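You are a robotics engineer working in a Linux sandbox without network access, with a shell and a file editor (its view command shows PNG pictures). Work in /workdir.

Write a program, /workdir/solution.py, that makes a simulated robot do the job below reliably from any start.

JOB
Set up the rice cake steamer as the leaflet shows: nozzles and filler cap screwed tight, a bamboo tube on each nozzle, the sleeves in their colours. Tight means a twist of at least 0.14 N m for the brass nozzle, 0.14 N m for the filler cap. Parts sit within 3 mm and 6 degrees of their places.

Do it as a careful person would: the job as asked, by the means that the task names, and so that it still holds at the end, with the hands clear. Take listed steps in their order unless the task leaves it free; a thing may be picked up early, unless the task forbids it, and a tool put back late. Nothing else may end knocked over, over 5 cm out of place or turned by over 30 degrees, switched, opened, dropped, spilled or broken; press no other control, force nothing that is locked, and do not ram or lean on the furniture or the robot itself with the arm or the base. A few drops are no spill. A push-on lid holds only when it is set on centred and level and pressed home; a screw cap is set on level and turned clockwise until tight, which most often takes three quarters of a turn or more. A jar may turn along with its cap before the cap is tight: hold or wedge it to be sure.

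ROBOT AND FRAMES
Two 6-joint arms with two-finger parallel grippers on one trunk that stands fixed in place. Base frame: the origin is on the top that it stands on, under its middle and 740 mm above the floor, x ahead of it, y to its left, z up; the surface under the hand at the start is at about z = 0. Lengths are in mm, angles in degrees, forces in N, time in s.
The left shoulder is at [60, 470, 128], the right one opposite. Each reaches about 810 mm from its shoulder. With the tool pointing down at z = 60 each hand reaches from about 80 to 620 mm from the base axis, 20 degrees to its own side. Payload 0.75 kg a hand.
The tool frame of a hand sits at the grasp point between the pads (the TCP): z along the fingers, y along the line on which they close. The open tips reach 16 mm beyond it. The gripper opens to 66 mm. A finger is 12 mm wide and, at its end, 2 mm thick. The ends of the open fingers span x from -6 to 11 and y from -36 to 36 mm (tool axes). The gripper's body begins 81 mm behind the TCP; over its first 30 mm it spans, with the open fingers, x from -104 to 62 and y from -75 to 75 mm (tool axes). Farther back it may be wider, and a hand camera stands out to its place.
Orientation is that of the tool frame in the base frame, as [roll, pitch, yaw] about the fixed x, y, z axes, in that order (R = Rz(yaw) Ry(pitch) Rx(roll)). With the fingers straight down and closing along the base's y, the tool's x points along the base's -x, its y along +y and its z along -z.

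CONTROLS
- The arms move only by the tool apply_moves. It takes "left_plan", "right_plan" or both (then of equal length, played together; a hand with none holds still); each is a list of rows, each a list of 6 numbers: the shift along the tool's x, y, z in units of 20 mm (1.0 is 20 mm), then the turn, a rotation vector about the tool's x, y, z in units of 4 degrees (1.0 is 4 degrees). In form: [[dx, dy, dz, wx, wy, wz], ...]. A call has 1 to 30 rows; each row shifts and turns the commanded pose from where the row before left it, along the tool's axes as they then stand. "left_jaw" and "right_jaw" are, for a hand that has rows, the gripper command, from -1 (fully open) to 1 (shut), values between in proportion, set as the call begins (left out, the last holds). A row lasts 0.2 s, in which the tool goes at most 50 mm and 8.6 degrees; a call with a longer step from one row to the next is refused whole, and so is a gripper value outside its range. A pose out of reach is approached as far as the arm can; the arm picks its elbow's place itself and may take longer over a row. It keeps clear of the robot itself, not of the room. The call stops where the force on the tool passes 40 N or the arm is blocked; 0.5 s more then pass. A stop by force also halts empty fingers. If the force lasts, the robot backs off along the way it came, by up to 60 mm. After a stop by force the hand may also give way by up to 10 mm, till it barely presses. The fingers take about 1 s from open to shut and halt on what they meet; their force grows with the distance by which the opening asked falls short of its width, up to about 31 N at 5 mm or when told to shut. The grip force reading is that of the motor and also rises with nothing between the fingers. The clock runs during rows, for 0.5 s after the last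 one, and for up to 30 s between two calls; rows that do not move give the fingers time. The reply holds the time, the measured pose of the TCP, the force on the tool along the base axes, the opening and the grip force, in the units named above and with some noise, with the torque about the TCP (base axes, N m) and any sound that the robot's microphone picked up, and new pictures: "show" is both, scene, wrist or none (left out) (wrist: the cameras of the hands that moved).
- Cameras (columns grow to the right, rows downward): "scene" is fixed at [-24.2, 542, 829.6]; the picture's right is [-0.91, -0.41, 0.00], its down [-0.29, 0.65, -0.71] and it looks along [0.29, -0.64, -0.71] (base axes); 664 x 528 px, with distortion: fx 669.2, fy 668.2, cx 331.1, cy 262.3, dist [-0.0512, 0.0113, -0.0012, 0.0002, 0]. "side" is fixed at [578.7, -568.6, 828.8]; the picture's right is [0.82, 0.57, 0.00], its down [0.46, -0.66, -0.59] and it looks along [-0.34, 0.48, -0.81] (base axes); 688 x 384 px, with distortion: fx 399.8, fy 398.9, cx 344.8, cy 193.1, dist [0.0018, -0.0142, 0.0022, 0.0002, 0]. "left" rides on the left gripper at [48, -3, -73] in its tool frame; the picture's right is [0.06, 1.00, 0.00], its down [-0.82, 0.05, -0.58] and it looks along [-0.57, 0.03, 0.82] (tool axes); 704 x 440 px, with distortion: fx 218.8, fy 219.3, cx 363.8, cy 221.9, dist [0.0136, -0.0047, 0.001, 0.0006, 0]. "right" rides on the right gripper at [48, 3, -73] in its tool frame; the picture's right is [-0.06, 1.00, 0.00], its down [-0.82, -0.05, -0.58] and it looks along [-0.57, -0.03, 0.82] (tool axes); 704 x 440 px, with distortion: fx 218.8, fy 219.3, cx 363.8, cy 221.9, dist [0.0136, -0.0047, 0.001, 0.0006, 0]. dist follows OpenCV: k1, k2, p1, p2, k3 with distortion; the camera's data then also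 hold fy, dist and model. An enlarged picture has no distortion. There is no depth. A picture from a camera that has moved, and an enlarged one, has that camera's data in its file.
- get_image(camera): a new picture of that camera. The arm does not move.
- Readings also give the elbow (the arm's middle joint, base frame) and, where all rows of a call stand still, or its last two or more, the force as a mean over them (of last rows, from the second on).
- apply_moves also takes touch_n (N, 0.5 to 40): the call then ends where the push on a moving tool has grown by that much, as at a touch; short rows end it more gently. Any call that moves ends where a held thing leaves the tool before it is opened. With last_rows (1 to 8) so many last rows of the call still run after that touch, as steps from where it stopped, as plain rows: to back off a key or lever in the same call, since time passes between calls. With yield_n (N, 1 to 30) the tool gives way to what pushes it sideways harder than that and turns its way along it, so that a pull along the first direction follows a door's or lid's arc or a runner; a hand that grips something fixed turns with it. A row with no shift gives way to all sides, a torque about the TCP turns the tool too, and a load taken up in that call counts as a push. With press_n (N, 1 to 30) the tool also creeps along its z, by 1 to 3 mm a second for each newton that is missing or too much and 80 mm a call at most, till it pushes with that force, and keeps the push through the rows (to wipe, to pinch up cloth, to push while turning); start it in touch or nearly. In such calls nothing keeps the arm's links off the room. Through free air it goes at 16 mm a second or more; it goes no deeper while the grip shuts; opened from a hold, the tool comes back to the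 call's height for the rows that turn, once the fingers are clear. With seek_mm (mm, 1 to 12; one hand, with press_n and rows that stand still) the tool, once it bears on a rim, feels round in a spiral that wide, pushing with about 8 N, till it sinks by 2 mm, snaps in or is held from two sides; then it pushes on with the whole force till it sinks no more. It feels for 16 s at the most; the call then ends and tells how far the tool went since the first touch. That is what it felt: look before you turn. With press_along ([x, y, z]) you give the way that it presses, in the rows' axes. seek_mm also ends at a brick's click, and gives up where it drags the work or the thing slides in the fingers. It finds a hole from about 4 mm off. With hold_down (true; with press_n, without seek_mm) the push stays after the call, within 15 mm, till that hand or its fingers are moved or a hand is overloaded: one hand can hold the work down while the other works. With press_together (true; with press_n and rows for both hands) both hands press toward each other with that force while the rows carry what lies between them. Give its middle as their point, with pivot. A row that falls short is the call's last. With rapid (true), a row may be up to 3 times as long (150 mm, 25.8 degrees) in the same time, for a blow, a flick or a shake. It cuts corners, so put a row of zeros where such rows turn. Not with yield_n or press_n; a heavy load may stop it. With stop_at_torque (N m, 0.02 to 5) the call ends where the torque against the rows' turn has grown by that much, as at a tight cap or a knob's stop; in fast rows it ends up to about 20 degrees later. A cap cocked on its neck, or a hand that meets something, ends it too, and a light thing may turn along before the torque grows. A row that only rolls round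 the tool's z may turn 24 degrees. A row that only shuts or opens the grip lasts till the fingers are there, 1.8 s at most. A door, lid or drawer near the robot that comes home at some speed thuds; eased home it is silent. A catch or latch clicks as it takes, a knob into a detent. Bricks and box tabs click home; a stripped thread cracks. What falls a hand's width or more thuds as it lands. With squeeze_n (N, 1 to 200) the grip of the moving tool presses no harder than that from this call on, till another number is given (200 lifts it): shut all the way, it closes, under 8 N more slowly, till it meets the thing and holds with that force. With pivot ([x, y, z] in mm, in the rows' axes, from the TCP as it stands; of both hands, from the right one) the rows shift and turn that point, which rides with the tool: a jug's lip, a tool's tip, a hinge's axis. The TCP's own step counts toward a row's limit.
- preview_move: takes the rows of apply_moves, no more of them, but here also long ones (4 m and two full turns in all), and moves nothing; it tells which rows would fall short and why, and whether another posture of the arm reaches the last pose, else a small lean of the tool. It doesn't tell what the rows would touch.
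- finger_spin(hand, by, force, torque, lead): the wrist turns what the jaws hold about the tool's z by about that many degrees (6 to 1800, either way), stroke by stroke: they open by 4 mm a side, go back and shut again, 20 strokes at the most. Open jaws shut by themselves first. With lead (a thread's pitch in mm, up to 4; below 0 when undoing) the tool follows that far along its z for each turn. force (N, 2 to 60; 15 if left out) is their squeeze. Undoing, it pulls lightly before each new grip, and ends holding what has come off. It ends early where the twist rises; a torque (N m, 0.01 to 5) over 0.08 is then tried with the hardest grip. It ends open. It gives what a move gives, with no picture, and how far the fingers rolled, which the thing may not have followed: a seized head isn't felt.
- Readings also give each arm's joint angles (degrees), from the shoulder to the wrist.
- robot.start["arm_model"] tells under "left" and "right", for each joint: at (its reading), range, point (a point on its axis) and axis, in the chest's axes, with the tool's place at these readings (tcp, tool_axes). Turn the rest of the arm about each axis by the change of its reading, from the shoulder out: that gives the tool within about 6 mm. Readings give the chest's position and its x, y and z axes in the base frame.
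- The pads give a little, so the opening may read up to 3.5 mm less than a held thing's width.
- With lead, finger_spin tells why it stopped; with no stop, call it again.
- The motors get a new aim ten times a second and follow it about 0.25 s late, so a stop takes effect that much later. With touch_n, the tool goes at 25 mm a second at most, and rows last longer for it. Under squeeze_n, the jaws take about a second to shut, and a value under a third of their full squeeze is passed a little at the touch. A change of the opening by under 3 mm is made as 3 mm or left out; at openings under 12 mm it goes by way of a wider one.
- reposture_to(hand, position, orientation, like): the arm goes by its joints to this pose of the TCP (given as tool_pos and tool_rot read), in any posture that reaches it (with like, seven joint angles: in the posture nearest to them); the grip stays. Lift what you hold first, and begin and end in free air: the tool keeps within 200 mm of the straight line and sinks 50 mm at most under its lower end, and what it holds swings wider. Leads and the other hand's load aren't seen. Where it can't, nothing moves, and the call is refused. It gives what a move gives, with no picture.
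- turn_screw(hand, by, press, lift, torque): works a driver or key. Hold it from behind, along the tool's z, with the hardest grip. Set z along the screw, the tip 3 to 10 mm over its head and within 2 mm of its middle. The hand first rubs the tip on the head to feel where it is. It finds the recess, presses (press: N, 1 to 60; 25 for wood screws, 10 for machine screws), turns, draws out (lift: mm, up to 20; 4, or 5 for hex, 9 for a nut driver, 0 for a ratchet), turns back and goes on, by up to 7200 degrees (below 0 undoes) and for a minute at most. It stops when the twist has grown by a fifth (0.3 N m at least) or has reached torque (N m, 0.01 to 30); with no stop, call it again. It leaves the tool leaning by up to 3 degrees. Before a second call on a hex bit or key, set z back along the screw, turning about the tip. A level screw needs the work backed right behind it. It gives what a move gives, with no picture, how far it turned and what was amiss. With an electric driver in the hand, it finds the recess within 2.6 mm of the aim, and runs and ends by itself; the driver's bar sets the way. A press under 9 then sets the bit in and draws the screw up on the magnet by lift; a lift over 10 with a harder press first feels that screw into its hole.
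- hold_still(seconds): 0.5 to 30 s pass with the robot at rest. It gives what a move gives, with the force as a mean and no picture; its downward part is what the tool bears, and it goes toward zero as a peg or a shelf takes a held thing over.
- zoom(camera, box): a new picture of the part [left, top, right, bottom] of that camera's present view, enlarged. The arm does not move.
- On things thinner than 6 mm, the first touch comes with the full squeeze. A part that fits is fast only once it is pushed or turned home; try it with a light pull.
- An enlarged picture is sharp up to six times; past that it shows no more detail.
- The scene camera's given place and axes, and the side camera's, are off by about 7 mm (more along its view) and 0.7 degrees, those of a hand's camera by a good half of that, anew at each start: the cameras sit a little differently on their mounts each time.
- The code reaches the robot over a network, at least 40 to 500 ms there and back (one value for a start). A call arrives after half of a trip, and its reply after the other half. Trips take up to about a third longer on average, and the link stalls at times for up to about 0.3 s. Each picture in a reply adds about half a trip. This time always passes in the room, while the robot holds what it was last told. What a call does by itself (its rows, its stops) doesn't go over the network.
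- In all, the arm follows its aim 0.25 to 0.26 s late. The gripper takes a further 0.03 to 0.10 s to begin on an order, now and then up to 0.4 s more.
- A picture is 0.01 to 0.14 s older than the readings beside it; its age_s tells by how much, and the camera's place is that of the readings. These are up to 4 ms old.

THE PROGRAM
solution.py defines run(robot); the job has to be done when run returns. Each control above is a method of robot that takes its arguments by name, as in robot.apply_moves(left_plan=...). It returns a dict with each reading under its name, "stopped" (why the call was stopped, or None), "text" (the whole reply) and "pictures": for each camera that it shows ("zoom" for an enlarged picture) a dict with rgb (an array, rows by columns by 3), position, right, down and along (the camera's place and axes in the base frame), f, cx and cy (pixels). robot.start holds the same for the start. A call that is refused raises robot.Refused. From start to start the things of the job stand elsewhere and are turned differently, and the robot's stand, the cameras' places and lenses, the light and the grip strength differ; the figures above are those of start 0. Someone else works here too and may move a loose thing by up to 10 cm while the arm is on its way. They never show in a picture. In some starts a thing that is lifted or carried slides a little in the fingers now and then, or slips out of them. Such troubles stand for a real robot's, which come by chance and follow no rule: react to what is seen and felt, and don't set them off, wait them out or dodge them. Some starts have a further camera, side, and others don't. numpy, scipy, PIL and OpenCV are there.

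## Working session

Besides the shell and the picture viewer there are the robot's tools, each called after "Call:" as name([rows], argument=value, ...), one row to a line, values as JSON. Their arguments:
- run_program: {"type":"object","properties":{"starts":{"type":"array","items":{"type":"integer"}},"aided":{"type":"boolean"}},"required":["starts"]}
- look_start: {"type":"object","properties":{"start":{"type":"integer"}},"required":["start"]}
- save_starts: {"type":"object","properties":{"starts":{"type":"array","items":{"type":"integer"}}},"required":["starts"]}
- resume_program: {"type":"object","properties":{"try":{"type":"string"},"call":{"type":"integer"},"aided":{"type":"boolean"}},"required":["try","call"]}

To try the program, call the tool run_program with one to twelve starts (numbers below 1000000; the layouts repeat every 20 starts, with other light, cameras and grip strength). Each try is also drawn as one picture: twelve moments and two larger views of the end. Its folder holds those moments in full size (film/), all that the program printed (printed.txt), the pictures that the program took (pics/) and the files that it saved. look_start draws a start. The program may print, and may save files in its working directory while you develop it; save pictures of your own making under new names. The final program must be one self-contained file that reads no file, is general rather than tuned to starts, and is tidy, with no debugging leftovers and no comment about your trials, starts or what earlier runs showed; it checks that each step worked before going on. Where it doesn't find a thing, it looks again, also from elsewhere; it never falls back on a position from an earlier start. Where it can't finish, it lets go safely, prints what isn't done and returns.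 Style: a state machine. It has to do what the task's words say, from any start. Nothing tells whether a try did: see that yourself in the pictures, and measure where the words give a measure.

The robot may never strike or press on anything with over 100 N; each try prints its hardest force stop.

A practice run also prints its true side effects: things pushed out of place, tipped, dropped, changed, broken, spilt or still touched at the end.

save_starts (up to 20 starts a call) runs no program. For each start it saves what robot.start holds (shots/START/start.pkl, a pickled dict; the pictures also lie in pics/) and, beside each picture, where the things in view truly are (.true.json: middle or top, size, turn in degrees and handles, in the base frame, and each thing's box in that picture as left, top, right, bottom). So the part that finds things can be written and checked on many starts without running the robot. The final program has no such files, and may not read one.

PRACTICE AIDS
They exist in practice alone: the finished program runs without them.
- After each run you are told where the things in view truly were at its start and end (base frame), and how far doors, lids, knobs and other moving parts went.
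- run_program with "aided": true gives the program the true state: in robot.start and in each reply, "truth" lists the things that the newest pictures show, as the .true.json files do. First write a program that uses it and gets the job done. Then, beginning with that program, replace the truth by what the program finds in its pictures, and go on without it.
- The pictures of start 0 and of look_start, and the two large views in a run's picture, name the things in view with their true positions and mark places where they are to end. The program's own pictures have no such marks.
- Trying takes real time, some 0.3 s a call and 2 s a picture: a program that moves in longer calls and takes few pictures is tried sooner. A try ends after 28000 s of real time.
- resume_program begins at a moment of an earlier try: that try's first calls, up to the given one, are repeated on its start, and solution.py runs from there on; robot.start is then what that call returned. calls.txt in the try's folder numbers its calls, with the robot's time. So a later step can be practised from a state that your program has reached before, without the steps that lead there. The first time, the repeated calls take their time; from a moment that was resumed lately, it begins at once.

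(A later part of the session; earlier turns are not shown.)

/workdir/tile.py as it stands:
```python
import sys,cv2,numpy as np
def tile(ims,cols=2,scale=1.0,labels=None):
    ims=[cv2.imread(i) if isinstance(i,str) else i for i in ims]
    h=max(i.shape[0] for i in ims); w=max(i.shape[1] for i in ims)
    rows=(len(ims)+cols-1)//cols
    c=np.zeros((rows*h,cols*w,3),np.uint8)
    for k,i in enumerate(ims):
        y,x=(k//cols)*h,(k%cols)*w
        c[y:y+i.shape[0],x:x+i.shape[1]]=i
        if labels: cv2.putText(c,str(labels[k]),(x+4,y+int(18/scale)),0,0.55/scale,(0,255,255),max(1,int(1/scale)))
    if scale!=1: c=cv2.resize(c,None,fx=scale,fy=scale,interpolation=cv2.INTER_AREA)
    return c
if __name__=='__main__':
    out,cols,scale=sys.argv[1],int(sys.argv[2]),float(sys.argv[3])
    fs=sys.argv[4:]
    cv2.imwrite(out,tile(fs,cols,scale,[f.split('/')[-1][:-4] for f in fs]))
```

Call:
run_program(starts=[0])

```text
start 0: the program ran to its end; ended at 123 s after 121 calls; force stops 0; side effects: none; picture: runs/003_start0/film.png
truly, at the start (base frame, mm): steamer boiler middle [351.0, -104.0, 45.0], turned -89.0 degrees; bamboo tube middle [61.0, -337.0, 55.0], turned -66.0 degrees; red rattan sleeve middle [360.0, -304.0, 24.0], turned -95.0 degrees; bamboo tube middle [353.0, -384.0, 59.0], turned -95.0 degrees; yellow rattan sleeve middle [450.0, -312.0, 24.0], turned -95.0 degrees; bamboo tube middle [443.0, -392.0, 59.0], turned -95.0 degrees; green rattan sleeve middle [271.0, -297.0, 24.0], turned -95.0 degrees; brass nozzle middle [285.0, 100.0, 22.0], turned -91.0 degrees; brass nozzle middle [336.0, 174.0, 22.0], turned -91.0 degrees; brass nozzle middle [395.0, 98.0, 22.0], turned -91.0 degrees; filler cap middle [441.0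, 173.0, 14.0], turned -91.0 degrees; bamboo tray middle [357.0, -344.0, 9.0], turned -95.0 degrees; nozzle tray middle [356.0, 139.0, 7.0], turned -91.0 degrees; rice cake steamer leaflet middle [630.0, -136.0, 133.0], turned -92.0 degrees
truly, at the end (base frame, mm): steamer boiler middle [351.0, -104.0, 45.0], turned -89.0 degrees; bamboo tube middle [61.0, -337.0, 55.0], turned -66.0 degrees; red rattan sleeve middle [360.0, -304.0, 24.0], turned -95.0 degrees; bamboo tube middle [353.0, -384.0, 59.0], turned -95.0 degrees; yellow rattan sleeve middle [450.0, -312.0, 24.0], turned -95.0 degrees; bamboo tube middle [443.0, -392.0, 59.0], turned -95.0 degrees; green rattan sleeve middle [271.0, -297.0, 24.0], turned -95.0 degrees; brass nozzle middle [285.0, 100.0, 22.0], turned -91.0 degrees; brass nozzle middle [336.0, 174.0, 22.0], turned -91.0 degrees; brass nozzle middle [395.0, 98.0, 22.0], turned -91.0 degrees; filler cap middle [441.0, 173.0, 14.0], turned -91.0 degrees; bamboo tray middle [357.0, -344.0, 9.0], turned -95.0 degrees; nozzle tray middle [356.0, 139.0, 7.0], turned -91.0 degrees; rice cake steamer leaflet middle [630.0, -136.0, 133.0], turned -92.0 degrees
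14.2] [-179.3, -0.5, 179.0] [-2.1, -2.8, -3.6] [0.03, -0.02, -0.02] [49.4, 0.5, 0.0, 72.8, -0.1, 107.6, 50.3] None
ax5 -1 100.0 [285.7, -207.2, 314.3] [-179.3, -0.5, 179.8] [-2.6, -2.4, -3.9] [-0.02, 0.01, -0.04] [49.4, 0.5, 0.0, 72.8, -0.1, 107.6, 49.5] None
ax5 -1 100.9 [285.7, -207.2, 314.4] [-179.3, -0.5, -179.0] [-2.3, -2.7, -3.5] [0.0, 0.03, 0.02] [49.4, 0.5, 0.0, 72.8, -0.1, 107.6, 48.3] None
ax5 -1 101.9 [285.7, -207.1, 314.5] [-179.3, -0.5, -178.2] [-2.9, -2.2, -3.0] [-0.02, 0.01, -0.07] [49.4, 0.5, 0.0, 72.7, -0.1, 107.6, 47.5] None
ax5 -1 102.8 [285.8, -207.1, 314.5] [-179.4, -0.5, -176.9] [-1.5, -1.3, -2.3] [-0.02, 0.01, -0.02] [49.4, 0.5, 0.0, 72.7, -0.1, 107.6, 46.2] None
ax5 1 103.8 [285.8, -207.1, 314.6] [-179.4, -0.5, -177.6] [-2.0, -3.0, -4.6] [-0.01, -0.04, 0.02] [49.4, 0.5, 0.0, 72.7, -0.1, 107.6, 46.9] None
ax5 1 104.7 [285.8, -207.1, 314.7] [-179.4, -0.4, -178.3] [-1.2, -1.3, -2.1] [-0.03, -0.01, 0.03] [49.4, 0.5, 0.0, 72.7, -0.1, 107.6, 47.6] None
ax5 1 105.7 [285.9, -207.1, 314.7] [-179.4, -0.4, -179.6] [-2.9, -3.0, -3.3] [-0.01, 0.0, 0.03] [49.4, 0.5, 0.0, 72.7, -0.1, 107.6, 48.9] None
down80 107.2 [287.8, -205.5, 234.4] [-179.1, -0.7, -179.7] [7.4, 9.2, 4.3] [-0.23, 0.14, 0.01] [49.3, -1.2, 0.0, 90.3, 0.0, 92.1, 48.9] None
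hold 109.0 [287.8, -205.8, 233.7] [-179.1, -0.7, -179.7] [6.0, 7.6, 4.9] [-0.24, 0.19, 0.0] [49.3, -1.2, 0.0, 90.5, 0.0, 91.9, 48.9] None
hold 112.7 [287.6, -206.1, 233.7] [-179.1, -0.7, -179.7] [5.1, 7.2, 4.1] [-0.17, 0.12, -0.01] [49.3, -1.3, 0.0, 90.6, 0.0, 91.9, 48.9] None
left160 114.3 [285.7, -47.8, 231.4] [-179.3, -0.3, -179.5] [-6.5, -13.1, -6.6] [0.24, -0.1, 0.05] [61.9, 26.6, 0.0, 51.6, 0.0, 102.5, 61.4] None
hold 116.0 [286.3, -47.0, 231.9] [-179.4, -0.2, -179.6] [-6.8, -13.4, -7.2] [0.27, -0.09, 0.02] [61.9, 26.9, 0.0, 51.0, 0.0, 102.8, 61.4] None
right160 117.6 [286.8, -205.6, 231.1] [-179.1, -0.6, 180.0] [6.8, 8.2, 4.9] [-0.26, 0.2, -0.05] [49.5, -1.4, 0.0, 91.1, 0.0, 91.4, 49.4] None
hold 119.3 [285.9, -206.1, 230.5] [-179.0, -0.7, -179.9] [6.8, 7.8, 4.2] [-0.23, 0.16, -0.07] [49.5, -1.5, 0.0, 91.4, 0.0, 91.3, 49.3] None
up80 120.9 [286.1, -207.8, 313.5] [-179.6, -0.2, -179.9] [-5.9, -6.9, -8.1] [0.2, -0.17, -0.05] [49.3, 0.1, 0.0, 73.4, -0.1, 107.0, 49.0] None
hold 122.6 [286.3, -207.8, 314.3] [-179.6, -0.2, -179.9] [-6.2, -6.2, -8.4] [0.22, -0.21, -0.04] [49.2, 0.3, 0.0, 73.0, -0.1, 107.2, 49.0] None
{'stopped': None, 'text': 'every row is in reach', 'every row is in reach': '', 'pictures': {}}
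```

```bash
cd /workdir; cut -c1-170 runs/003_start0/printed.txt | head -112
```

```text
/workdir/runs/003_start0 3.13.15 (main, Aug  5 2026, 12:25:43) [GCC 15.3.0] True ['Refused', 'start']
start 0.0 [287.3, -206.5, 314.9] [-179.3, -0.5, -179.8] [-0.4, 0.0, 0.2] [0.02, -0.05, -0.02] [49.2, 0.8, 0.0, 72.3, 0.0, 107.8, 49.0] None
zero 0.9 [287.2, -206.5, 314.8] [-179.3, -0.5, -179.8] [3.5, 4.2, 4.9] [-0.26, 0.21, 0.02] [49.2, 0.8, 0.0, 72.3, -0.1, 107.7, 49.0] None
zero 1.9 [287.2, -206.5, 314.7] [-179.3, -0.5, -179.8] [3.4, 3.7, 4.3] [-0.22, 0.2, 0.0] [49.2, 0.8, 0.0, 72.3, -0.1, 107.7, 49.0] None
zero 2.8 [287.2, -206.5, 314.7] [-179.3, -0.5, -179.8] [3.2, 3.7, 3.4] [-0.2, 0.15, -0.02] [49.2, 0.8, 0.0, 72.3, 0.0, 107.7, 49.0] None
t: 2.8
left_tool_pos: [387.0, 386.8, 311.9]
left_tool_rot: [179.8, -0.8, 179.9]
left_force: [-3.4, 1.3, -2.7]
left_mean force: [-3.03, 0.66, -2.71]
left_ft_torque: [-0.01, -0.24, 0.01]
left_opening: 66.0
left_gripper_force: 0.2
left_joint angles: [14.2, -1.5, 0.0, 75.6, 0.1, 106.8, 14.1]
left_elbow: [110.1, 457.0, 428.9]
right_tool_pos: [287.2, -206.5, 314.7]
right_tool_rot: [-179.3, -0.5, -179.8]
right_force: [3.2, 3.7, 3.4]
right_mean force: [2.76, 3.23, 3.92]
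right_ft_torque: [-0.2, 0.15, -0.02]
right_opening: 66.0
right_gripper_force: 0.2
right_joint angles: [49.2, 0.8, 0.0, 72.3, 0.0, 107.7, 49.0]
right_elbow: [102.0, -422.0, 426.8]
right joints allow a turn about the tool's z of: [120.0, -220.0]
chest position: [0.0, 0.1, 127.9]
chest axes: [[1.0, 0.0, 0.0], [0.0, 1.0, 0.0], [0.0, 0.0, 1.0]]
ax0 1 3.8 [287.1, -206.5, 314.6] [-179.3, -0.5, -179.8] [3.3, 2.3, 2.7] [-0.07, 0.06, 0.01] [49.2, 0.8, 0.0, 72.3, 0.0, 107.7, 49.0] None
ax0 1 4.7 [287.1, -206.5, 314.6] [-179.3, -0.5, -179.8] [3.9, 3.1, 2.9] [-0.05, 0.04, 0.03] [49.3, 0.8, 0.0, 72.3, 0.0, 107.7, 49.0] None
ax0 1 5.7 [286.1, -205.8, 314.5] [-179.3, -0.5, -179.8] [5.6, 6.3, 6.3] [-0.14, 0.06, 0.02] [49.5, 0.8, 0.0, 72.4, 0.0, 107.7, 49.2] None
ax0 1 6.6 [285.3, -205.9, 313.1] [-179.1, -0.7, -179.8] [7.9, 8.6, 7.7] [-0.26, 0.18, 0.02] [49.6, 0.8, 0.0, 72.7, 0.0, 107.7, 49.3] None
ax0 1 7.6 [284.7, -205.8, 312.9] [-179.1, -0.7, -179.8] [9.0, 8.5, 8.0] [-0.09, 0.04, 0.04] [49.7, 0.7, 0.0, 72.7, 0.0, 107.7, 49.4] None
ax0 1 8.5 [283.4, -205.6, 312.0] [-179.0, -0.8, -179.8] [7.7, 7.7, 8.3] [-0.24, 0.2, 0.03] [49.8, 0.6, 0.0, 73.0, 0.0, 107.6, 49.6] None
ax0 -1 9.5 [283.4, -205.7, 312.0] [-179.0, -0.8, -179.8] [8.2, 8.6, 7.6] [-0.22, 0.17, 0.02] [49.8, 0.6, 0.0, 73.1, 0.0, 107.6, 49.6] None
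ax0 -1 10.5 [283.3, -205.7, 312.0] [-179.0, -0.7, -179.8] [2.6, 2.9, 1.8] [-0.22, 0.11, 0.01] [49.8, 0.6, 0.0, 73.1, 0.0, 107.6, 49.6] None
ax0 -1 11.4 [283.4, -205.8, 312.1] [-179.0, -0.7, -179.8] [-0.1, -0.2, -2.4] [-0.08, 0.05, -0.01] [49.8, 0.6, 0.0, 73.1, 0.0, 107.6, 49.6] None
ax0 -1 12.4 [283.8, -206.1, 312.4] [-179.1, -0.7, -179.9] [-5.2, -5.4, -5.7] [-0.02, 0.03, 0.0] [49.7, 0.6, 0.0, 73.0, 0.0, 107.6, 49.5] None
ax0 -1 13.4 [284.7, -206.3, 312.8] [-179.1, -0.6, -179.9] [-5.8, -5.2, -7.3] [0.08, -0.04, -0.03] [49.6, 0.6, 0.0, 72.9, 0.0, 107.6, 49.4] None
ax0 -1 14.3 [285.4, -206.8, 313.6] [-179.2, -0.6, -179.9] [-4.8, -6.0, -8.0] [0.0, -0.01, 0.0] [49.5, 0.6, 0.0, 72.8, 0.0, 107.6, 49.3] None
ax0 -1 15.3 [285.6, -206.7, 313.8] [-179.3, -0.5, -179.9] [-4.8, -4.9, -6.7] [0.0, 0.0, -0.03] [49.5, 0.6, 0.0, 72.7, 0.0, 107.6, 49.3] None
ax0 -1 16.2 [287.3, -206.2, 315.5] [-179.5, -0.3, -179.8] [-7.6, -6.7, -8.5] [0.21, -0.18, -0.04] [49.3, 0.7, 0.0, 72.3, 0.0, 107.6, 49.1] None
ax0 -1 17.2 [288.5, -206.7, 315.2] [-179.5, -0.3, -179.8] [-5.8, -7.2, -8.7] [0.19, -0.14, 0.01] [49.1, 0.8, 0.0, 72.1, 0.0, 107.7, 48.9] None
ax0 -1 18.1 [288.9, -206.9, 315.3] [-179.5, -0.3, -179.8] [-4.4, -4.3, -4.9] [0.08, -0.07, -0.02] [49.0, 0.8, 0.0, 72.1, 0.0, 107.7, 48.8] None
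ax0 -1 19.1 [289.7, -207.3, 315.0] [-179.5, -0.4, -179.8] [-7.1, -7.7, -7.6] [0.14, -0.14, -0.03] [48.9, 0.9, 0.0, 72.0, 0.0, 107.7, 48.6] None
ax0 -1 20.0 [290.7, -207.6, 315.0] [-179.5, -0.4, -179.8] [-5.5, -6.9, -6.8] [0.1, -0.09, -0.02] [48.7, 1.0, 0.0, 72.0, 0.0, 107.7, 48.5] None
ax0 1 21.0 [290.8, -207.5, 315.1] [-179.5, -0.4, -179.8] [-1.8, -1.6, -1.7] [0.0, 0.03, 0.01] [48.7, 1.0, 0.0, 72.0, 0.0, 107.7, 48.5] None
ax0 1 21.9 [290.8, -207.5, 315.1] [-179.5, -0.4, -179.8] [-1.2, -1.4, -1.0] [-0.06, 0.03, 0.0] [48.7, 1.0, 0.0, 72.0, 0.0, 107.7, 48.5] None
ax0 1 22.9 [290.8, -207.5, 315.1] [-179.5, -0.4, -179.8] [1.5, 1.8, 1.2] [-0.02, 0.04, 0.03] [48.7, 1.0, 0.0, 72.0, 0.0, 107.7, 48.5] None
ax0 1 23.9 [290.8, -207.5, 315.1] [-179.5, -0.4, -179.8] [4.3, 4.6, 5.4] [-0.09, 0.11, 0.03] [48.7, 1.0, 0.0, 72.0, 0.0, 107.7, 48.5] None
ax0 1 24.8 [289.9, -206.6, 314.7] [-179.5, -0.4, -179.8] [3.4, 4.0, 3.1] [0.08, -0.07, 0.03] [48.9, 1.0, 0.0, 72.0, 0.0, 107.7, 48.6] None
ax0 1 25.8 [289.4, -206.6, 313.8] [-179.3, -0.5, -179.8] [6.5, 6.5, 8.0] [-0.19, 0.12, 0.04] [49.0, 1.0, 0.0, 72.2, 0.0, 107.7, 48.7] None
ax1 1 26.7 [288.7, -206.3, 313.9] [-179.3, -0.5, -179.8] [3.9, 3.1, 3.7] [-0.13, 0.11, -0.01] [49.1, 1.0, 0.0, 72.2, 0.0, 107.7, 48.8] None
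ax1 1 27.7 [288.3, -205.9, 313.9] [-179.3, -0.5, -179.8] [0.5, -0.3, -0.9] [-0.09, 0.08, 0.01] [49.2, 1.0, 0.0, 72.2, 0.0, 107.7, 48.9] None
ax1 1 28.6 [287.1, -205.1, 313.8] [-179.3, -0.5, -179.8] [-1.8, -1.8, -2.2] [-0.09, 0.01, 0.0] [49.4, 1.0, 0.0, 72.2, 0.0, 107.7, 49.2] None
ax1 1 29.6 [287.1, -205.0, 313.9] [-179.3, -0.5, -179.8] [-3.4, -3.4, -5.3] [-0.06, 0.01, 0.03] [49.4, 1.0, 0.0, 72.2, 0.0, 107.6, 49.2] None
ax1 1 30.5 [286.6, -203.8, 314.6] [-179.4, -0.4, -179.8] [-5.1, -7.5, -8.0] [0.12, -0.08, 0.02] [49.6, 1.0, 0.0, 72.0, 0.0, 107.7, 49.3] None
ax1 1 31.5 [287.1, -202.8, 315.3] [-179.5, -0.3, -179.8] [-6.2, -7.9, -9.2] [0.21, -0.22, 0.03] [49.7, 1.2, 0.0, 71.6, 0.0, 107.7, 49.4] None
ax1 -1 32.4 [286.6, -202.5, 315.6] [-179.5, -0.3, -179.8] [-2.0, -2.6, -3.4] [0.09, -0.06, 0.01] [49.7, 1.2, 0.0, 71.6, 0.0, 107.8, 49.5] None
ax1 -1 33.4 [286.6, -202.5, 315.7] [-179.5, -0.3, -179.8] [-1.2, -1.3, -2.1] [0.11, -0.07, -0.02] [49.7, 1.3, 0.0, 71.5, 0.0, 107.8, 49.5] None
ax1 -1 34.4 [287.0, -202.8, 315.6] [-179.5, -0.3, -179.9] [2.3, 3.9, 4.8] [0.03, -0.02, 0.0] [49.7, 1.2, 0.0, 71.6, 0.0, 107.8, 49.5] None
ax1 -1 35.4 [287.4, -203.2, 315.6] [-179.5, -0.3, -179.9] [2.6, 3.4, 3.8] [0.02, 0.03, -0.01] [49.6, 1.2, 0.0, 71.6, 0.0, 107.8, 49.4] None
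ax1 -1 36.3 [287.9, -204.1, 314.5] [-179.3, -0.5, -179.9] [5.8, 7.2, 7.3] [-0.11, 0.08, -0.04] [49.4, 1.2, 0.0, 71.8, 0.0, 107.8, 49.2] None
ax1 -1 37.3 [287.8, -204.2, 314.3] [-179.3, -0.5, -179.9] [6.0, 7.6, 7.2] [-0.14, 0.12, -0.04] [49.4, 1.2, 0.0, 71.9, 0.0, 107.8, 49.2] None
ax1 -1 38.2 [288.0, -205.4, 312.5] [-179.1, -0.7, -179.9] [7.1, 8.2, 7.7] [-0.26, 0.21, -0.01] [49.3, 1.2, 0.0, 72.2, 0.0, 107.7, 49.1] None
ax1 -1 39.2 [287.8, -206.2, 311.7] [-179.0, -0.8, -179.9] [7.6, 9.9, 8.0] [-0.26, 0.2, -0.01] [49.2, 1.0, 0.0, 72.6, 0.0, 107.6, 49.0] None
ax1 -1 40.1 [288.5, -207.2, 311.7] [-179.0, -0.8, -179.8] [6.8, 9.5, 7.7] [-0.17, 0.2, -0.06] [49.0, 1.0, 0.0, 72.7, 0.0, 107.6, 48.8] None
ax1 -1 41.1 [288.0, -208.7, 311.8] [-179.0, -0.8, -179.8] [8.3, 9.8, 8.1] [-0.21, 0.18, -0.03] [48.9, 0.7, 0.0, 73.0, 0.0, 107.6, 48.7] None
ax1 -1 42.0 [289.0, -209.4, 311.9] [-179.0, -0.8, -179.8] [8.0, 8.6, 7.0] [-0.19, 0.2, -0.02] [48.8, 0.7, 0.0, 73.0, 0.0, 107.6, 48.5] None
ax1 -1 43.0 [287.9, -210.1, 312.0] [-179.0, -0.8, -179.8] [7.4, 9.3, 7.3] [-0.24, 0.15, -0.03] [48.8, 0.5, 0.0, 73.2, 0.0, 107.6, 48.5] None
ax1 1 43.9 [287.9, -210.2, 312.0] [-179.0, -0.8, -179.8] [5.4, 5.8, 4.1] [-0.15, 0.13, -0.03] [48.8, 0.5, 0.0, 73.3, 0.0, 107.5, 48.5] None
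ax1 1 44.9 [287.9, -210.2, 312.0] [-179.0, -0.8, -179.8] [1.3, 1.3, -0.1] [-0.14, 0.11, -0.02] [48.8, 0.5, 0.0, 73.3, 0.0, 107.5, 48.5] None
ax1 1 45.8 [287.9, -210.2, 312.1] [-179.1, -0.7, -179.8] [1.1, 0.6, -0.9] [-0.11, 0.09, 0.01] [48.8, 0.5, 0.0, 73.2, 0.0, 107.5, 48.5] None
ax1 1 46.8 [287.7, -210.0, 312.3] [-179.1, -0.7, -179.8] [-0.6, -1.3, -4.8] [-0.04, 0.05, 0.02] [48.8, 0.5, 0.0, 73.2, 0.0, 107.5, 48.5] None
ax1 1 47.7 [287.0, -209.3, 312.4] [-179.1, -0.7, -179.8] [-2.1, -3.7, -3.9] [-0.19, 0.12, 0.03] [49.0, 0.5, 0.0, 73.2, 0.0, 107.5, 48.7] None
ax1 1 48.7 [287.1, -208.5, 313.7] [-179.3, -0.5, -179.8] [-5.3, -7.2, -7.7] [0.04, 0.02, 0.03] [49.1, 0.5, 0.0, 72.9, 0.0, 107.5, 48.8] None
ax2 1 49.7 [287.1, -208.2, 314.2] [-179.4, -0.5, -179.8] [-4.7, -4.6, -4.5] [-0.05, 0.04, 0.01] [49.1, 0.5, 0.0, 72.8, 0.0, 107.5, 48.8] None
ax2 1 50.7 [287.5, -207.8, 314.3] [-179.5, -0.4, -179.8] [0.6, 1.0, 3.0] [-0.24, 0.22, 0.01] [49.1, 0.5, 0.0, 72.8, 0.0, 107.4, 48.8] None
ax2 1 51.6 [287.2, -207.4, 314.2] [-179.5, -0.3, -179.8] [2.7, 2.4, 5.6] [-0.23, 0.17, 0.04] [49.2, 0.5, 0.0, 72.8, 0.0, 107.4, 48.9] None
ax2 1 52.6 [287.1, -206.8, 313.1] [-179.6, -0.3, -179.8] [3.2, 3.8, 7.0] [-0.25, 0.23, 0.02] [49.2, 0.5, 0.0, 73.0, 0.0, 107.1, 49.0] None
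ax2 1 53.5 [287.4, -206.4, 311.9] [-179.5, -0.3, -179.8] [3.8, 4.3, 6.6] [-0.22, 0.19, 0.01] [49.2, 0.5, 0.0, 73.2, 0.0, 106.9, 49.0] None
ax2 1 54.5 [287.5, -206.3, 310.6] [-179.5, -0.3, -179.8] [4.0, 4.4, 5.9] [-0.23, 0.2, 0.0] [49.2, 0.5, 0.0, 73.5, 0.0, 106.7, 49.0] None
ax2 -1 55.4 [287.5, -206.3, 310.4] [-179.5, -0.3, -179.8] [2.2, 3.4, 4.1] [-0.08, 0.06, 0.01] [49.3, 0.5, 0.0, 73.5, 0.0, 106.7, 49.0] None
ax2 -1 56.4 [287.5, -206.4, 310.4] [-179.5, -0.4, -179.8] [-0.2, 0.6, -0.7] [0.17, -0.14, 0.01] [49.3, 0.5, 0.0, 73.5, 0.0, 106.7, 49.0] None
ax2 -1 57.3 [287.3, -206.6, 311.1] [-179.5, -0.4, -179.8] [-5.5, -6.5, -8.4] [0.25, -0.19, 0.0] [49.2, 0.5, 0.0, 73.4, 0.0, 106.8, 49.0] None
ax2 -1 58.3 [287.1, -206.7, 312.2] [-179.5, -0.4, -179.8] [-5.8, -6.2, -8.5] [0.22, -0.19, 0.02] [49.2, 0.5, 0.0, 73.2, 0.0, 107.0, 49.0] None
ax2 -1 59.2 [286.9, -206.9, 313.1] [-179.5, -0.4, -179.8] [-6.1, -6.2, -8.4] [0.27, -0.2, -0.03] [49.3, 0.5, 0.0, 73.0, 0.0, 107.2, 49.0] None
ax2 -1 60.2 [286.8, -207.0, 313.7] [-179.5, -0.4, -179.8] [-6.5, -7.3, -8.5] [0.26, -0.2, -0.02] [49.3, 0.5, 0.0, 72.8, 0.0, 107.4, 49.0] None
ax2 -1 61.1 [286.6, -207.3, 314.9] [-179.5, -0.4, -179.8] [-6.3, -6.7, -8.2] [0.26, -0.21, 0.01] [49.3, 0.5, 0.0, 72.6, 0.0, 107.6, 49.0] None
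ax2 -1 62.1 [286.4, -207.5, 316.0] [-179.5, -0.4, -179.8] [-5.6, -6.9, -8.6] [0.27, -0.23, 0.02] [49.3, 0.5, 0.0, 72.4, 0.0, 107.8, 49.0] None
ax2 -1 63.0 [286.1, -207.6, 317.2] [-179.5, -0.4, -179.8] [-6.6, -6.5, -9.9] [0.23, -0.21, -0.03] [49.3, 0.5, 0.0, 72.1, 0.0, 108.0, 49.0] None
ax2 -1 64.0 [286.7, -207.3, 318.7] [-179.5, -0.3, -179.8] [-6.7, -8.2, -7.7] [0.2, -0.22, -0.02] [49.3, 0.6, 0.0, 71.7, 0.0, 108.2, 49.0] None
ax2 -1 65.0 [286.7, -207.0, 320.3] [-179.6, -0.3, -179.8] [-7.2, -7.5, -9.6] [0.27, -0.26, 0.01] [49.3, 0.8, 0.0, 71.2, 0.0, 108.6, 49.0] None
ax2 -1 65.9 [286.8, -206.9, 320.4] [-179.6, -0.3, -179.8] [-5.3, -6.7, -7.9] [0.23, -0.16, -0.01] [49.3, 0.8, 0.0, 71.1, 0.0, 108.6, 49.0] None
ax2 1 66.8 [286.8, -206.9, 320.5] [-179.6, -0.3, -179.8] [-2.8, -3.2, -3.2] [0.12, -0.13, -0.03] [49.3, 0.8, 0.0, 71.1, 0.0, 108.6, 49.0] None
ax2 1 67.8 [286.8, -206.9, 320.5] [-179.6, -0.3, -179.8] [0.1, -0.7, 1.0] [-0.1, 0.09, 0.0] [49.2, 0.8, 0.0, 71.1, 0.0, 108.6, 49.0] None
ax2 1 68.7 [287.0, -206.7, 320.4] [-179.6, -0.2, -179.8] [1.2, 2.6, 5.0] [-0.25, 0.19, -0.02] [49.2, 0.8, 0.0, 71.1, 0.0, 108.5, 49.0] None
ax2 1 69.7 [287.0, -206.7, 319.9] [-179.6, -0.3, -179.8] [2.6, 3.8, 7.1] [-0.26, 0.19, -0.01] [49.2, 0.9, 0.0, 71.2, 0.0, 108.5, 49.0] None
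ax2 1 70.6 [287.4, -206.6, 317.3] [-179.5, -0.3, -179.8] [3.9, 4.7, 6.4] [-0.23, 0.22, 0.0] [49.2, 0.8, 0.0, 71.7, 0.0, 108.1, 49.0] None
ax2 1 71.5 [287.5, -206.4, 316.1] [-179.5, -0.4, -179.8] [4.6, 4.7, 7.5] [-0.24, 0.2, 0.03] [49.2, 0.8, 0.0, 72.0, 0.0, 107.9, 49.0] None
ax3 1 72.5 [287.3, -207.6, 316.1] [-178.9, -0.2, -179.8] [-3.4, -4.6, -3.9] [0.28, -0.16, 0.04] [49.4, 0.9, 0.0, 72.0, -0.6, 108.2, 49.0] None
ax3 1 73.5 [286.7, -208.4, 314.7] [-177.9, -0.6, -179.7] [-6.0, -8.4, -9.0] [0.29, -0.18, 0.08] [49.6, 1.3, 0.0, 71.8, -1.0, 109.0, 49.0] None
ax3 1 74.4 [287.1, -208.4, 314.6] [-176.5, -0.4, -179.6] [-5.4, -8.3, -8.4] [0.3, -0.17, 0.04] [50.1, 2.0, 0.0, 70.9, -2.0, 110.0, 49.1] None
ax3 -1 75.4 [286.5, -207.5, 314.5] [-176.7, -0.6, -179.6] [-2.1, -2.2, -2.0] [-0.28, 0.08, -0.01] [50.2, 2.0, 0.0, 70.9, -1.7, 110.0, 49.1] None
ax3 -1 76.4 [287.9, -205.2, 313.9] [-177.8, -0.6, -179.8] [6.2, 8.2, 7.3] [-0.26, 0.11, 0.01] [49.9, 2.0, 0.0, 71.0, -1.0, 109.1, 49.3] None
ax3 -1 77.3 [288.3, -204.6, 312.2] [-178.7, -0.7, -179.9] [7.5, 9.0, 8.3] [-0.31, 0.1, -0.03] [49.5, 1.5, 0.0, 71.9, -0.3, 108.0, 49.2] None
ax3 -1 78.2 [288.1, -204.4, 312.3] [-179.4, -0.8, 180.0] [7.9, 9.4, 8.0] [-0.36, 0.09, -0.06] [49.2, 1.2, 0.0, 72.3, 0.3, 107.5, 49.2] None
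ax3 -1 79.2 [288.4, -204.8, 312.4] [179.4, -0.8, 179.9] [8.0, 9.1, 7.8] [-0.29, 0.11, -0.06] [48.7, 0.6, 0.0, 73.0, 1.1, 106.5, 49.1] None
ax3 -1 80.2 [288.1, -205.4, 312.2] [178.2, -0.6, -179.8] [7.5, 8.9, 7.8] [-0.27, 0.1, -0.03] [48.3, -0.3, 0.0, 74.2, 1.7, 105.2, 48.5] None
ax3 1 81.1 [286.9, -207.6, 314.9] [178.6, -0.7, -179.8] [-5.7, -6.9, -8.7] [0.29, -0.12, 0.02] [48.3, -0.4, 0.0, 73.7, 1.6, 106.1, 48.5] None
ax3 1 82.0 [286.8, -208.1, 314.6] [179.4, -0.7, -179.7] [-5.7, -6.7, -8.3] [0.29, -0.14, 0.05] [48.6, -0.1, 0.0, 73.3, 1.0, 106.7, 48.5] None
ax3 1 83.0 [286.3, -207.5, 314.9] [-179.6, -0.5, -179.7] [-7.0, -7.6, -8.5] [0.29, -0.12, 0.06] [49.2, 0.4, 0.0, 72.7, 0.2, 107.6, 48.8] None
ax4 1 83.9 [285.9, -207.3, 315.4] [-179.3, -1.1, -179.7] [-6.2, -7.0, -8.4] [0.1, -0.28, -0.02] [49.1, 0.9, 0.0, 72.1, 0.4, 108.4, 48.8] None
```

```bash
cd /workdir; cat > /tmp/a.py <<'E'
import json,numpy as np
def cam(n): return json.load(open(f'runs/002_start0/pics/{n:03d}_zoom.json'))
def bp(c,u,v,z):
    d=np.array(c['right'])*(u-c['cx'])/c['f']+np.array(c['down'])*(v-c['cy'])/c['f']+np.array(c['along'])
    p=np.array(c['position']); t=(z-p[2])/d[2]; return p+t*d,t/c['f']
c=cam(5)
for u,v in [(208,153),(349,101),(236,265),(437,221)]:
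    print(bp(c,u,v,89))
print(bp(c,115,232,75),bp(c,541,222,75),bp(c,328,222,78))
c=cam(11)
for u,v in [(291,738-442),(408,813-442),(431,567-442)]:
    print(bp(c,u,v,89))
c=cam(7); print(bp(c,315,641-524,40),c['down'])
c=cam(6); print(bp(c,1060-664,112,114))
c=cam(8); print(bp(c,1030-664,638-524,110))
E
python3 /tmp/a.py; python3 - <<'E'
import cv2
from tile import tile
P='runs/002_start0/pics/'
a=cv2.imread(P+'005_zoom.png'); b=cv2.imread(P+'007_zoom.png')
cs=[a[130:200,175:245],a[190:280,392:482],b[85:215,260:390],b[205:345,35:175]]
cv2.imwrite('v/a.png',tile([cv2.resize(c,(420,420),interpolation=cv2.INTER_CUBIC) for c in cs],4))
E
```

```text
(array([401.91870033, -98.41780242,  89.        ]), np.float64(0.39489085035073757))
(array([ 364.70829102, -148.01886416,   89.        ]), np.float64(0.4027740286237677))
(array([362.68075226, -49.44299026,  89.        ]), np.float64(0.37891738657004936))
(array([ 303.25839356, -101.67028005,   89.        ]), np.float64(0.3850360716567414))
(array([421.61689996, -56.8388788 ,  75.        ]), np.float64(0.39073724885092775)) (array([ 272.01155811, -130.06613648,   75.        ]), np.float64(0.39217071140136034)) (array([346.72089991, -93.28214919,  78.        ]), np.float64(0.39061159115990257))
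(array([ 380.89552138, -164.31299324,   89.        ]), np.float64(0.4182963142722996))
(array([ 419.85328979, -111.47317155,   89.        ]), np.float64(0.4438682086887098))
(array([ 315.1442432 , -115.05996948,   89.        ]), np.float64(0.3675733103082207))
(array([393.37058146, 101.28561739,  40.        ]), np.float64(0.3626150047195748)) [-0.2904, 0.6461, -0.7059]
(array([ 354.34708895, -376.57022321,  114.        ]), np.float64(0.4495658090149705))
(array([  63.44056914, -332.12108472,  110.        ]), np.float64(0.25201610608457586))
```

View /workdir/v/a.png

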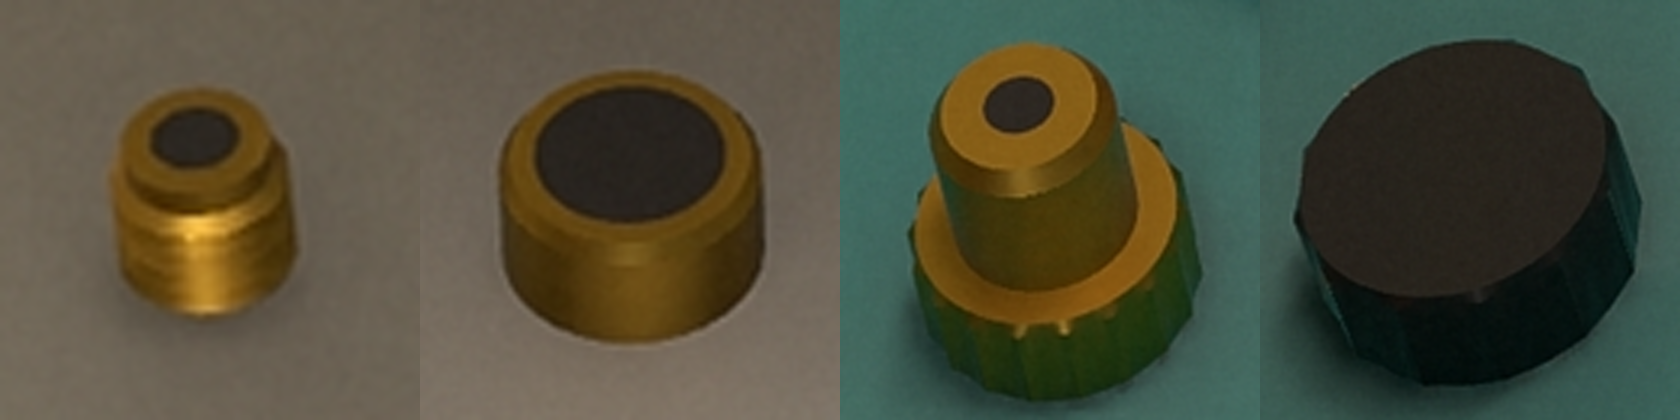

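```bash
cd /workdir; mkdir -p dev; cat > dev/base.py <<'E'
import numpy as np, cv2, json, pickle
from scipy.spatial.transform import Rotation as Rot
def rotv(v): return Rot.from_rotvec(v).as_matrix()
def rpy(a): return Rot.from_euler('xyz',a,degrees=True).as_matrix()
def logr(R): return Rot.from_matrix(R).as_rotvec()
def down(yaw,pitch=0.0):
    """camera on the side opposite to yaw, fingers leaning by pitch toward yaw"""
    return rpy([0,0,yaw])@rpy([0,-pitch,0])@np.diag([-1.,1,-1])
class Log:
    def __init__(s,robot):
        s.r=robot; s.calls=[]; s.last=robot.start; s.start=robot.start; s.Refused=robot.Refused
    def __getattr__(s,name):
        def f(**k):
            r=getattr(s.r,name)(**k)
            if 'left_tool_pos' in r: s.last=r
            s.calls.append((name,k,r,s.last if name in('zoom','get_image') else None,s.__dict__.get('tag')))
            return r
        return f
    def save(s): pickle.dump((s.start,s.calls),open('log.pkl','wb'))
class Arm:
    def __init__(s,bot,name):
        s.bot=bot; s.name=name; s.sync()
    def pose(s):
        r=s.bot.last; return np.array(r[s.name+'_tool_pos']),rpy(r[s.name+'_tool_rot'])
    def sync(s): s.p,s.R=s.pose()
    def go(s,p,R=None,step=30,turn=8,**k):
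        p=np.array(p,float); R=s.R if R is None else R
        w=logr(s.R.T@R); n=int(max(1,np.ceil(np.linalg.norm(p-s.p)/step),np.ceil(np.degrees(np.linalg.norm(w))/turn)))
        d=(p-s.p)/n; rows=[]; Rc=s.R
        for i in range(n):
            rows.append([*(Rc.T@d/20),*(np.degrees(w)/n/4)]); Rc=Rc@rotv(w/n)
        rows=[[float(x) for x in r] for r in rows]
        if 'jaw' in k: k[s.name+'_jaw']=k.pop('jaw')
        for i in range(0,n,30):
            r=s.bot.apply_moves(**{s.name+'_plan':rows[i:i+30]},**k)
            if r['stopped']: print('STOP',r['stopped']); s.sync(); return r
        s.p,s.R=p,R
        return r
    def cam(s):
        p,R=s.pose(); sg=1 if s.name=='left' else -1
        A=np.array([[0.06*sg,1,0],[-.82,.05*sg,-.575],[-.574,.033*sg,.818]])
        return p+R@np.array([48,-3*sg,-73.]),A@R.T
    def zoom_at(s,P,rad):
        c,A=s.cam(); q=A@(np.array(P)-c); u,v=363.8+218.8*q[0]/q[2],221.9+219.3*q[1]/q[2]; h=219*rad/q[2]
        h=min(h,219); v=np.clip(v,h,440-h); u=np.clip(u,h*1.6,704-h*1.6)
        return s.bot.zoom(camera=s.name,box=[int(u-h*1.6),int(v-h),int(u+h*1.6),int(v+h)])
E
cat > solution.py <<'E'
import sys; sys.path.insert(0,'/workdir/dev')
from base import *
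import glob
def run(robot):
    b=Log(robot); L,R=Arm(b,'left'),Arm(b,'right')
    T={}
    for t in robot.start['truth']: T.setdefault(t['name'],[]).append(np.array(t['centre']))
    B=T['steamer boiler'][0]
    try:
      for A,O,sg in((R,L,-1),(L,R,1)):
        O.go([300,-sg*380,300],down(0))
        S=np.array([60,470*sg,0]); az=np.degrees(np.arctan2(*(B-S)[1::-1]))
        u=(B-S)*[1,1,0]; u/=np.linalg.norm(u)
        for off,z,yaw,pitch in [(0,230,0,0),(0,170,0,0),(0,170,-60,0),(0,170,-120,0),(0,170,60,0),(0,170,120,0),(0,170,0,0),(30,140,0,0),(-30,200,0,0),(0,200,0,20),(0,160,0,35),(0,220,0,0)]:
            P=B*[1,1,0]+u*off+[0,0,z]
            if abs(yaw)==60 and A.__dict__.get('y',0)*yaw<0: A.go(P,down(az))
            A.y=yaw
            r=A.go(P,down(az+yaw,pitch))
            print(A.name,np.round(P),np.round(A.pose()[0]-P,1),np.round(np.degrees(logr(A.pose()[1]@A.R.T)),1),r[A.name+'_joint angles'])
            b.tag='boiler'; A.zoom_at(B+[0,0,35],110)
        A.go(B+[0,0,210],down(az))
        for name in (['bamboo tube','red rattan sleeve','yellow rattan sleeve'] if sg<0 else ['brass nozzle','filler cap']):
            for P in T[name][:2]:
                top=2*P[2]-4
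                az=np.degrees(np.arctan2(*(P-S)[1::-1]))
                A.go([P[0],P[1],200],down(az))
                for h in ((60,25) if top>100 else (110,) if sg<0 else (80,25)):
                    A.go([P[0],P[1],top+h],down(az)); b.tag=name; A.zoom_at([P[0],P[1],top-15],50)
                A.go([P[0],P[1],200],down(az))
        b.tag='fingers'; b.zoom(camera=A.name,box=[240,130,480,280])
    finally: b.save()
E
```

```text
(no output)
```

Call:
run_program(starts=[10], aided=true)

```text
start 10: the program ran to its end; ended at 129 s after 94 calls; force stops 0; side effects: none; picture: runs/004_start10/film.png
truly, at the start (base frame, mm): steamer boiler middle [229.0, -6.0, 45.0], turned -91.0 degrees; bamboo tube middle [184.0, -296.0, 59.0], turned 100.0 degrees; red rattan sleeve middle [255.0, -200.0, 24.0], turned -90.0 degrees; bamboo tube middle [255.0, -280.0, 59.0], turned -90.0 degrees; yellow rattan sleeve middle [345.0, -200.0, 24.0], turned -90.0 degrees; bamboo tube middle [345.0, -280.0, 59.0], turned -90.0 degrees; green rattan sleeve middle [85.0, -212.0, 20.0], turned -20.0 degrees; brass nozzle middle [187.0, 188.0, 22.0], turned -79.0 degrees; brass nozzle middle [221.0, 272.0, 22.0], turned -79.0 degrees; brass nozzle middle [295.0, 210.0, 22.0], turned -79.0 degrees; filler cap middle [324.0, 292.0, 14.0], turned -79.0 degrees; nozzle tray middle [248.0, 241.0, 7.0], turned -79.0 degrees; bamboo tray middle [255.0, -240.0, 9.0], turned -90.0 degrees; rice cake steamer leaflet middle [530.0, 14.0, 133.0], turned -86.0 degrees
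truly, at the end (base frame, mm): steamer boiler middle [229.0, -6.0, 45.0], turned -91.0 degrees; bamboo tube middle [184.0, -296.0, 59.0], turned 100.0 degrees; red rattan sleeve middle [255.0, -200.0, 24.0], turned -90.0 degrees; bamboo tube middle [255.0, -280.0, 59.0], turned -90.0 degrees; yellow rattan sleeve middle [345.0, -200.0, 24.0], turned -90.0 degrees; bamboo tube middle [345.0, -280.0, 59.0], turned -90.0 degrees; green rattan sleeve middle [85.0, -212.0, 20.0], turned -20.0 degrees; brass nozzle middle [187.0, 188.0, 22.0], turned -79.0 degrees; brass nozzle middle [221.0, 272.0, 22.0], turned -79.0 degrees; brass nozzle middle [295.0, 210.0, 22.0], turned -79.0 degrees; filler cap middle [324.0, 292.0, 14.0], turned -79.0 degrees; nozzle tray middle [248.0, 241.0, 7.0], turned -79.0 degrees; bamboo tray middle [255.0, -240.0, 9.0], turned -90.0 degrees; rice cake steamer leaflet middle [530.0, 14.0, 133.0], turned -86.0 degrees
right [229.  -6. 230.] [-0.4 -1.7  2.9] [ 0.1 -0.3 -0.3] [70.1, 29.8, 0.0, 46.0, -0.3, 104.1, 0.2]
right [229.  -6. 170.] [ 0.1 -0.8 -8.3] [-1.1  0.1 -0.2] [70.1, 28.9, 0.0, 61.2, -0.2, 91.1, 0.2]
right [229.  -6. 170.] [ 0.3 -0.7 -5.6] [-1.  -0.1  0.1] [70.1, 28.8, 0.0, 60.9, -0.4, 91.3, 59.9]
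right [229.  -6. 170.] [ 0.5 -0.3 -4.5] [-0.9 -0.1  0.3] [70.1, 28.7, 0.0, 60.7, -0.4, 91.3, 119.8]
right [229.  -6. 170.] [ 1.  -0.2 -5.1] [-0.7 -0.2 -0.3] [70.1, 28.6, 0.0, 61.0, -0.5, 91.0, -59.7]
right [229.  -6. 170.] [ 1.1 -0.2 -4.6] [-0.7 -0.2  0. ] [70.1, 28.6, 0.0, 61.0, -0.5, 91.0, -120.0]
right [229.  -6. 170.] [ 1.2  0.  -4.2] [-0.5 -0.3  0.4] [70.1, 28.6, 0.0, 61.0, -0.5, 91.0, -0.4]
right [239.  22. 140.] [-0.1 -3.2  1.3] [-0.3 -0.4  0.2] [70.1, 35.1, 0.0, 54.6, -0.5, 90.6, -0.2]
right [219. -34. 200.] [ 2.1  2.8 -8.7] [-0.5 -0.3  0.2] [70.1, 22.2, 0.0, 66.3, -0.5, 91.9, -0.2]
right [229.  -6. 200.] [ 0.3  0.4 -7.1] [-1.3  0.2  0.2] [70.1, 14.2, 0.0, 80.0, -0.3, 67.2, -0.2]
right [229.  -6. 160.] [ 1.4  0.2 -5.9] [-1.3  0.  -0.1] [70.0, 7.7, 0.0, 101.2, -0.5, 37.3, 0.2]
right [229.  -6. 220.] [0.4 0.2 3. ] [ 0.1 -0.6  0.1] [70.2, 29.6, 0.0, 48.2, -0.5, 101.9, -0.1]
left [229.  -6. 230.] [-1.7  0.   1.7] [ 0.2 -0.2  0.3] [70.7, 34.4, 0.0, 38.2, -0.3, 107.6, 0.4]
left [229.  -6. 170.] [-1.4 -0.2 -7.3] [1.3 0.2 0.1] [70.7, 32.1, 0.0, 55.6, -0.3, 93.7, 0.4]
left [229.  -6. 170.] [ 0.3 -0.7 -6.9] [ 1.  -0.1  0.5] [70.6, 31.9, 0.0, 55.8, -0.5, 93.2, -59.4]
left [229.  -6. 170.] [ 0.6 -0.9 -6.7] [ 0.9 -0.2  0.1] [70.6, 31.9, 0.0, 55.9, -0.5, 93.0, -119.8]
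left [229.  -6. 170.] [ 1.3 -0.8 -5.2] [ 0.8 -0.2 -0.1] [70.5, 31.8, 0.0, 55.7, -0.4, 93.1, 59.9]
left [229.  -6. 170.] [ 1.2 -0.8 -3.8] [ 0.7 -0.2 -0.1] [70.5, 31.8, 0.0, 55.5, -0.3, 93.2, 119.8]
left [229.  -6. 170.] [ 1.2 -0.7 -5.6] [ 0.6 -0.1  0.5] [70.5, 31.7, 0.0, 56.0, -0.3, 92.9, 0.4]
left [239. -34. 140.] [0.2 1.3 0.8] [ 0.2 -0.2  0.2] [70.5, 39.0, 0.0, 47.8, -0.3, 93.4, 0.2]
left [219.  22. 200.] [ 2.2 -3.4 -7.7] [ 0.6 -0.1  0.2] [70.5, 25.2, 0.0, 61.4, -0.3, 94.0, 0.1]
left [229.  -6. 200.] [ 1.3 -1.2 -8. ] [1.2 0.2 0.1] [70.5, 16.6, 0.0, 76.7, -0.3, 67.9, 0.1]
left [229.  -6. 160.] [ 1.6 -1.  -7. ] [1.4 0.  0.1] [70.5, 10.0, 0.0, 98.2, -0.7, 38.1, 0.4]
left [229.  -6. 220.] [0.7 1.3 0.2] [-0.  -0.2  0.2] [70.4, 32.9, 0.0, 43.2, -0.2, 103.9, 0.0]
```

```bash
cd /workdir; P=runs/004_start10/pics; F=($(ls $P/*zoom.png)); echo ${#F[@]}; python3 tile.py v/a.png 3 0.7 ${F[@]:0:12}; python3 tile.py v/b.png 3 0.7 ${F[@]:12:7} ${F[@]:31:5}
```

```text
38
```

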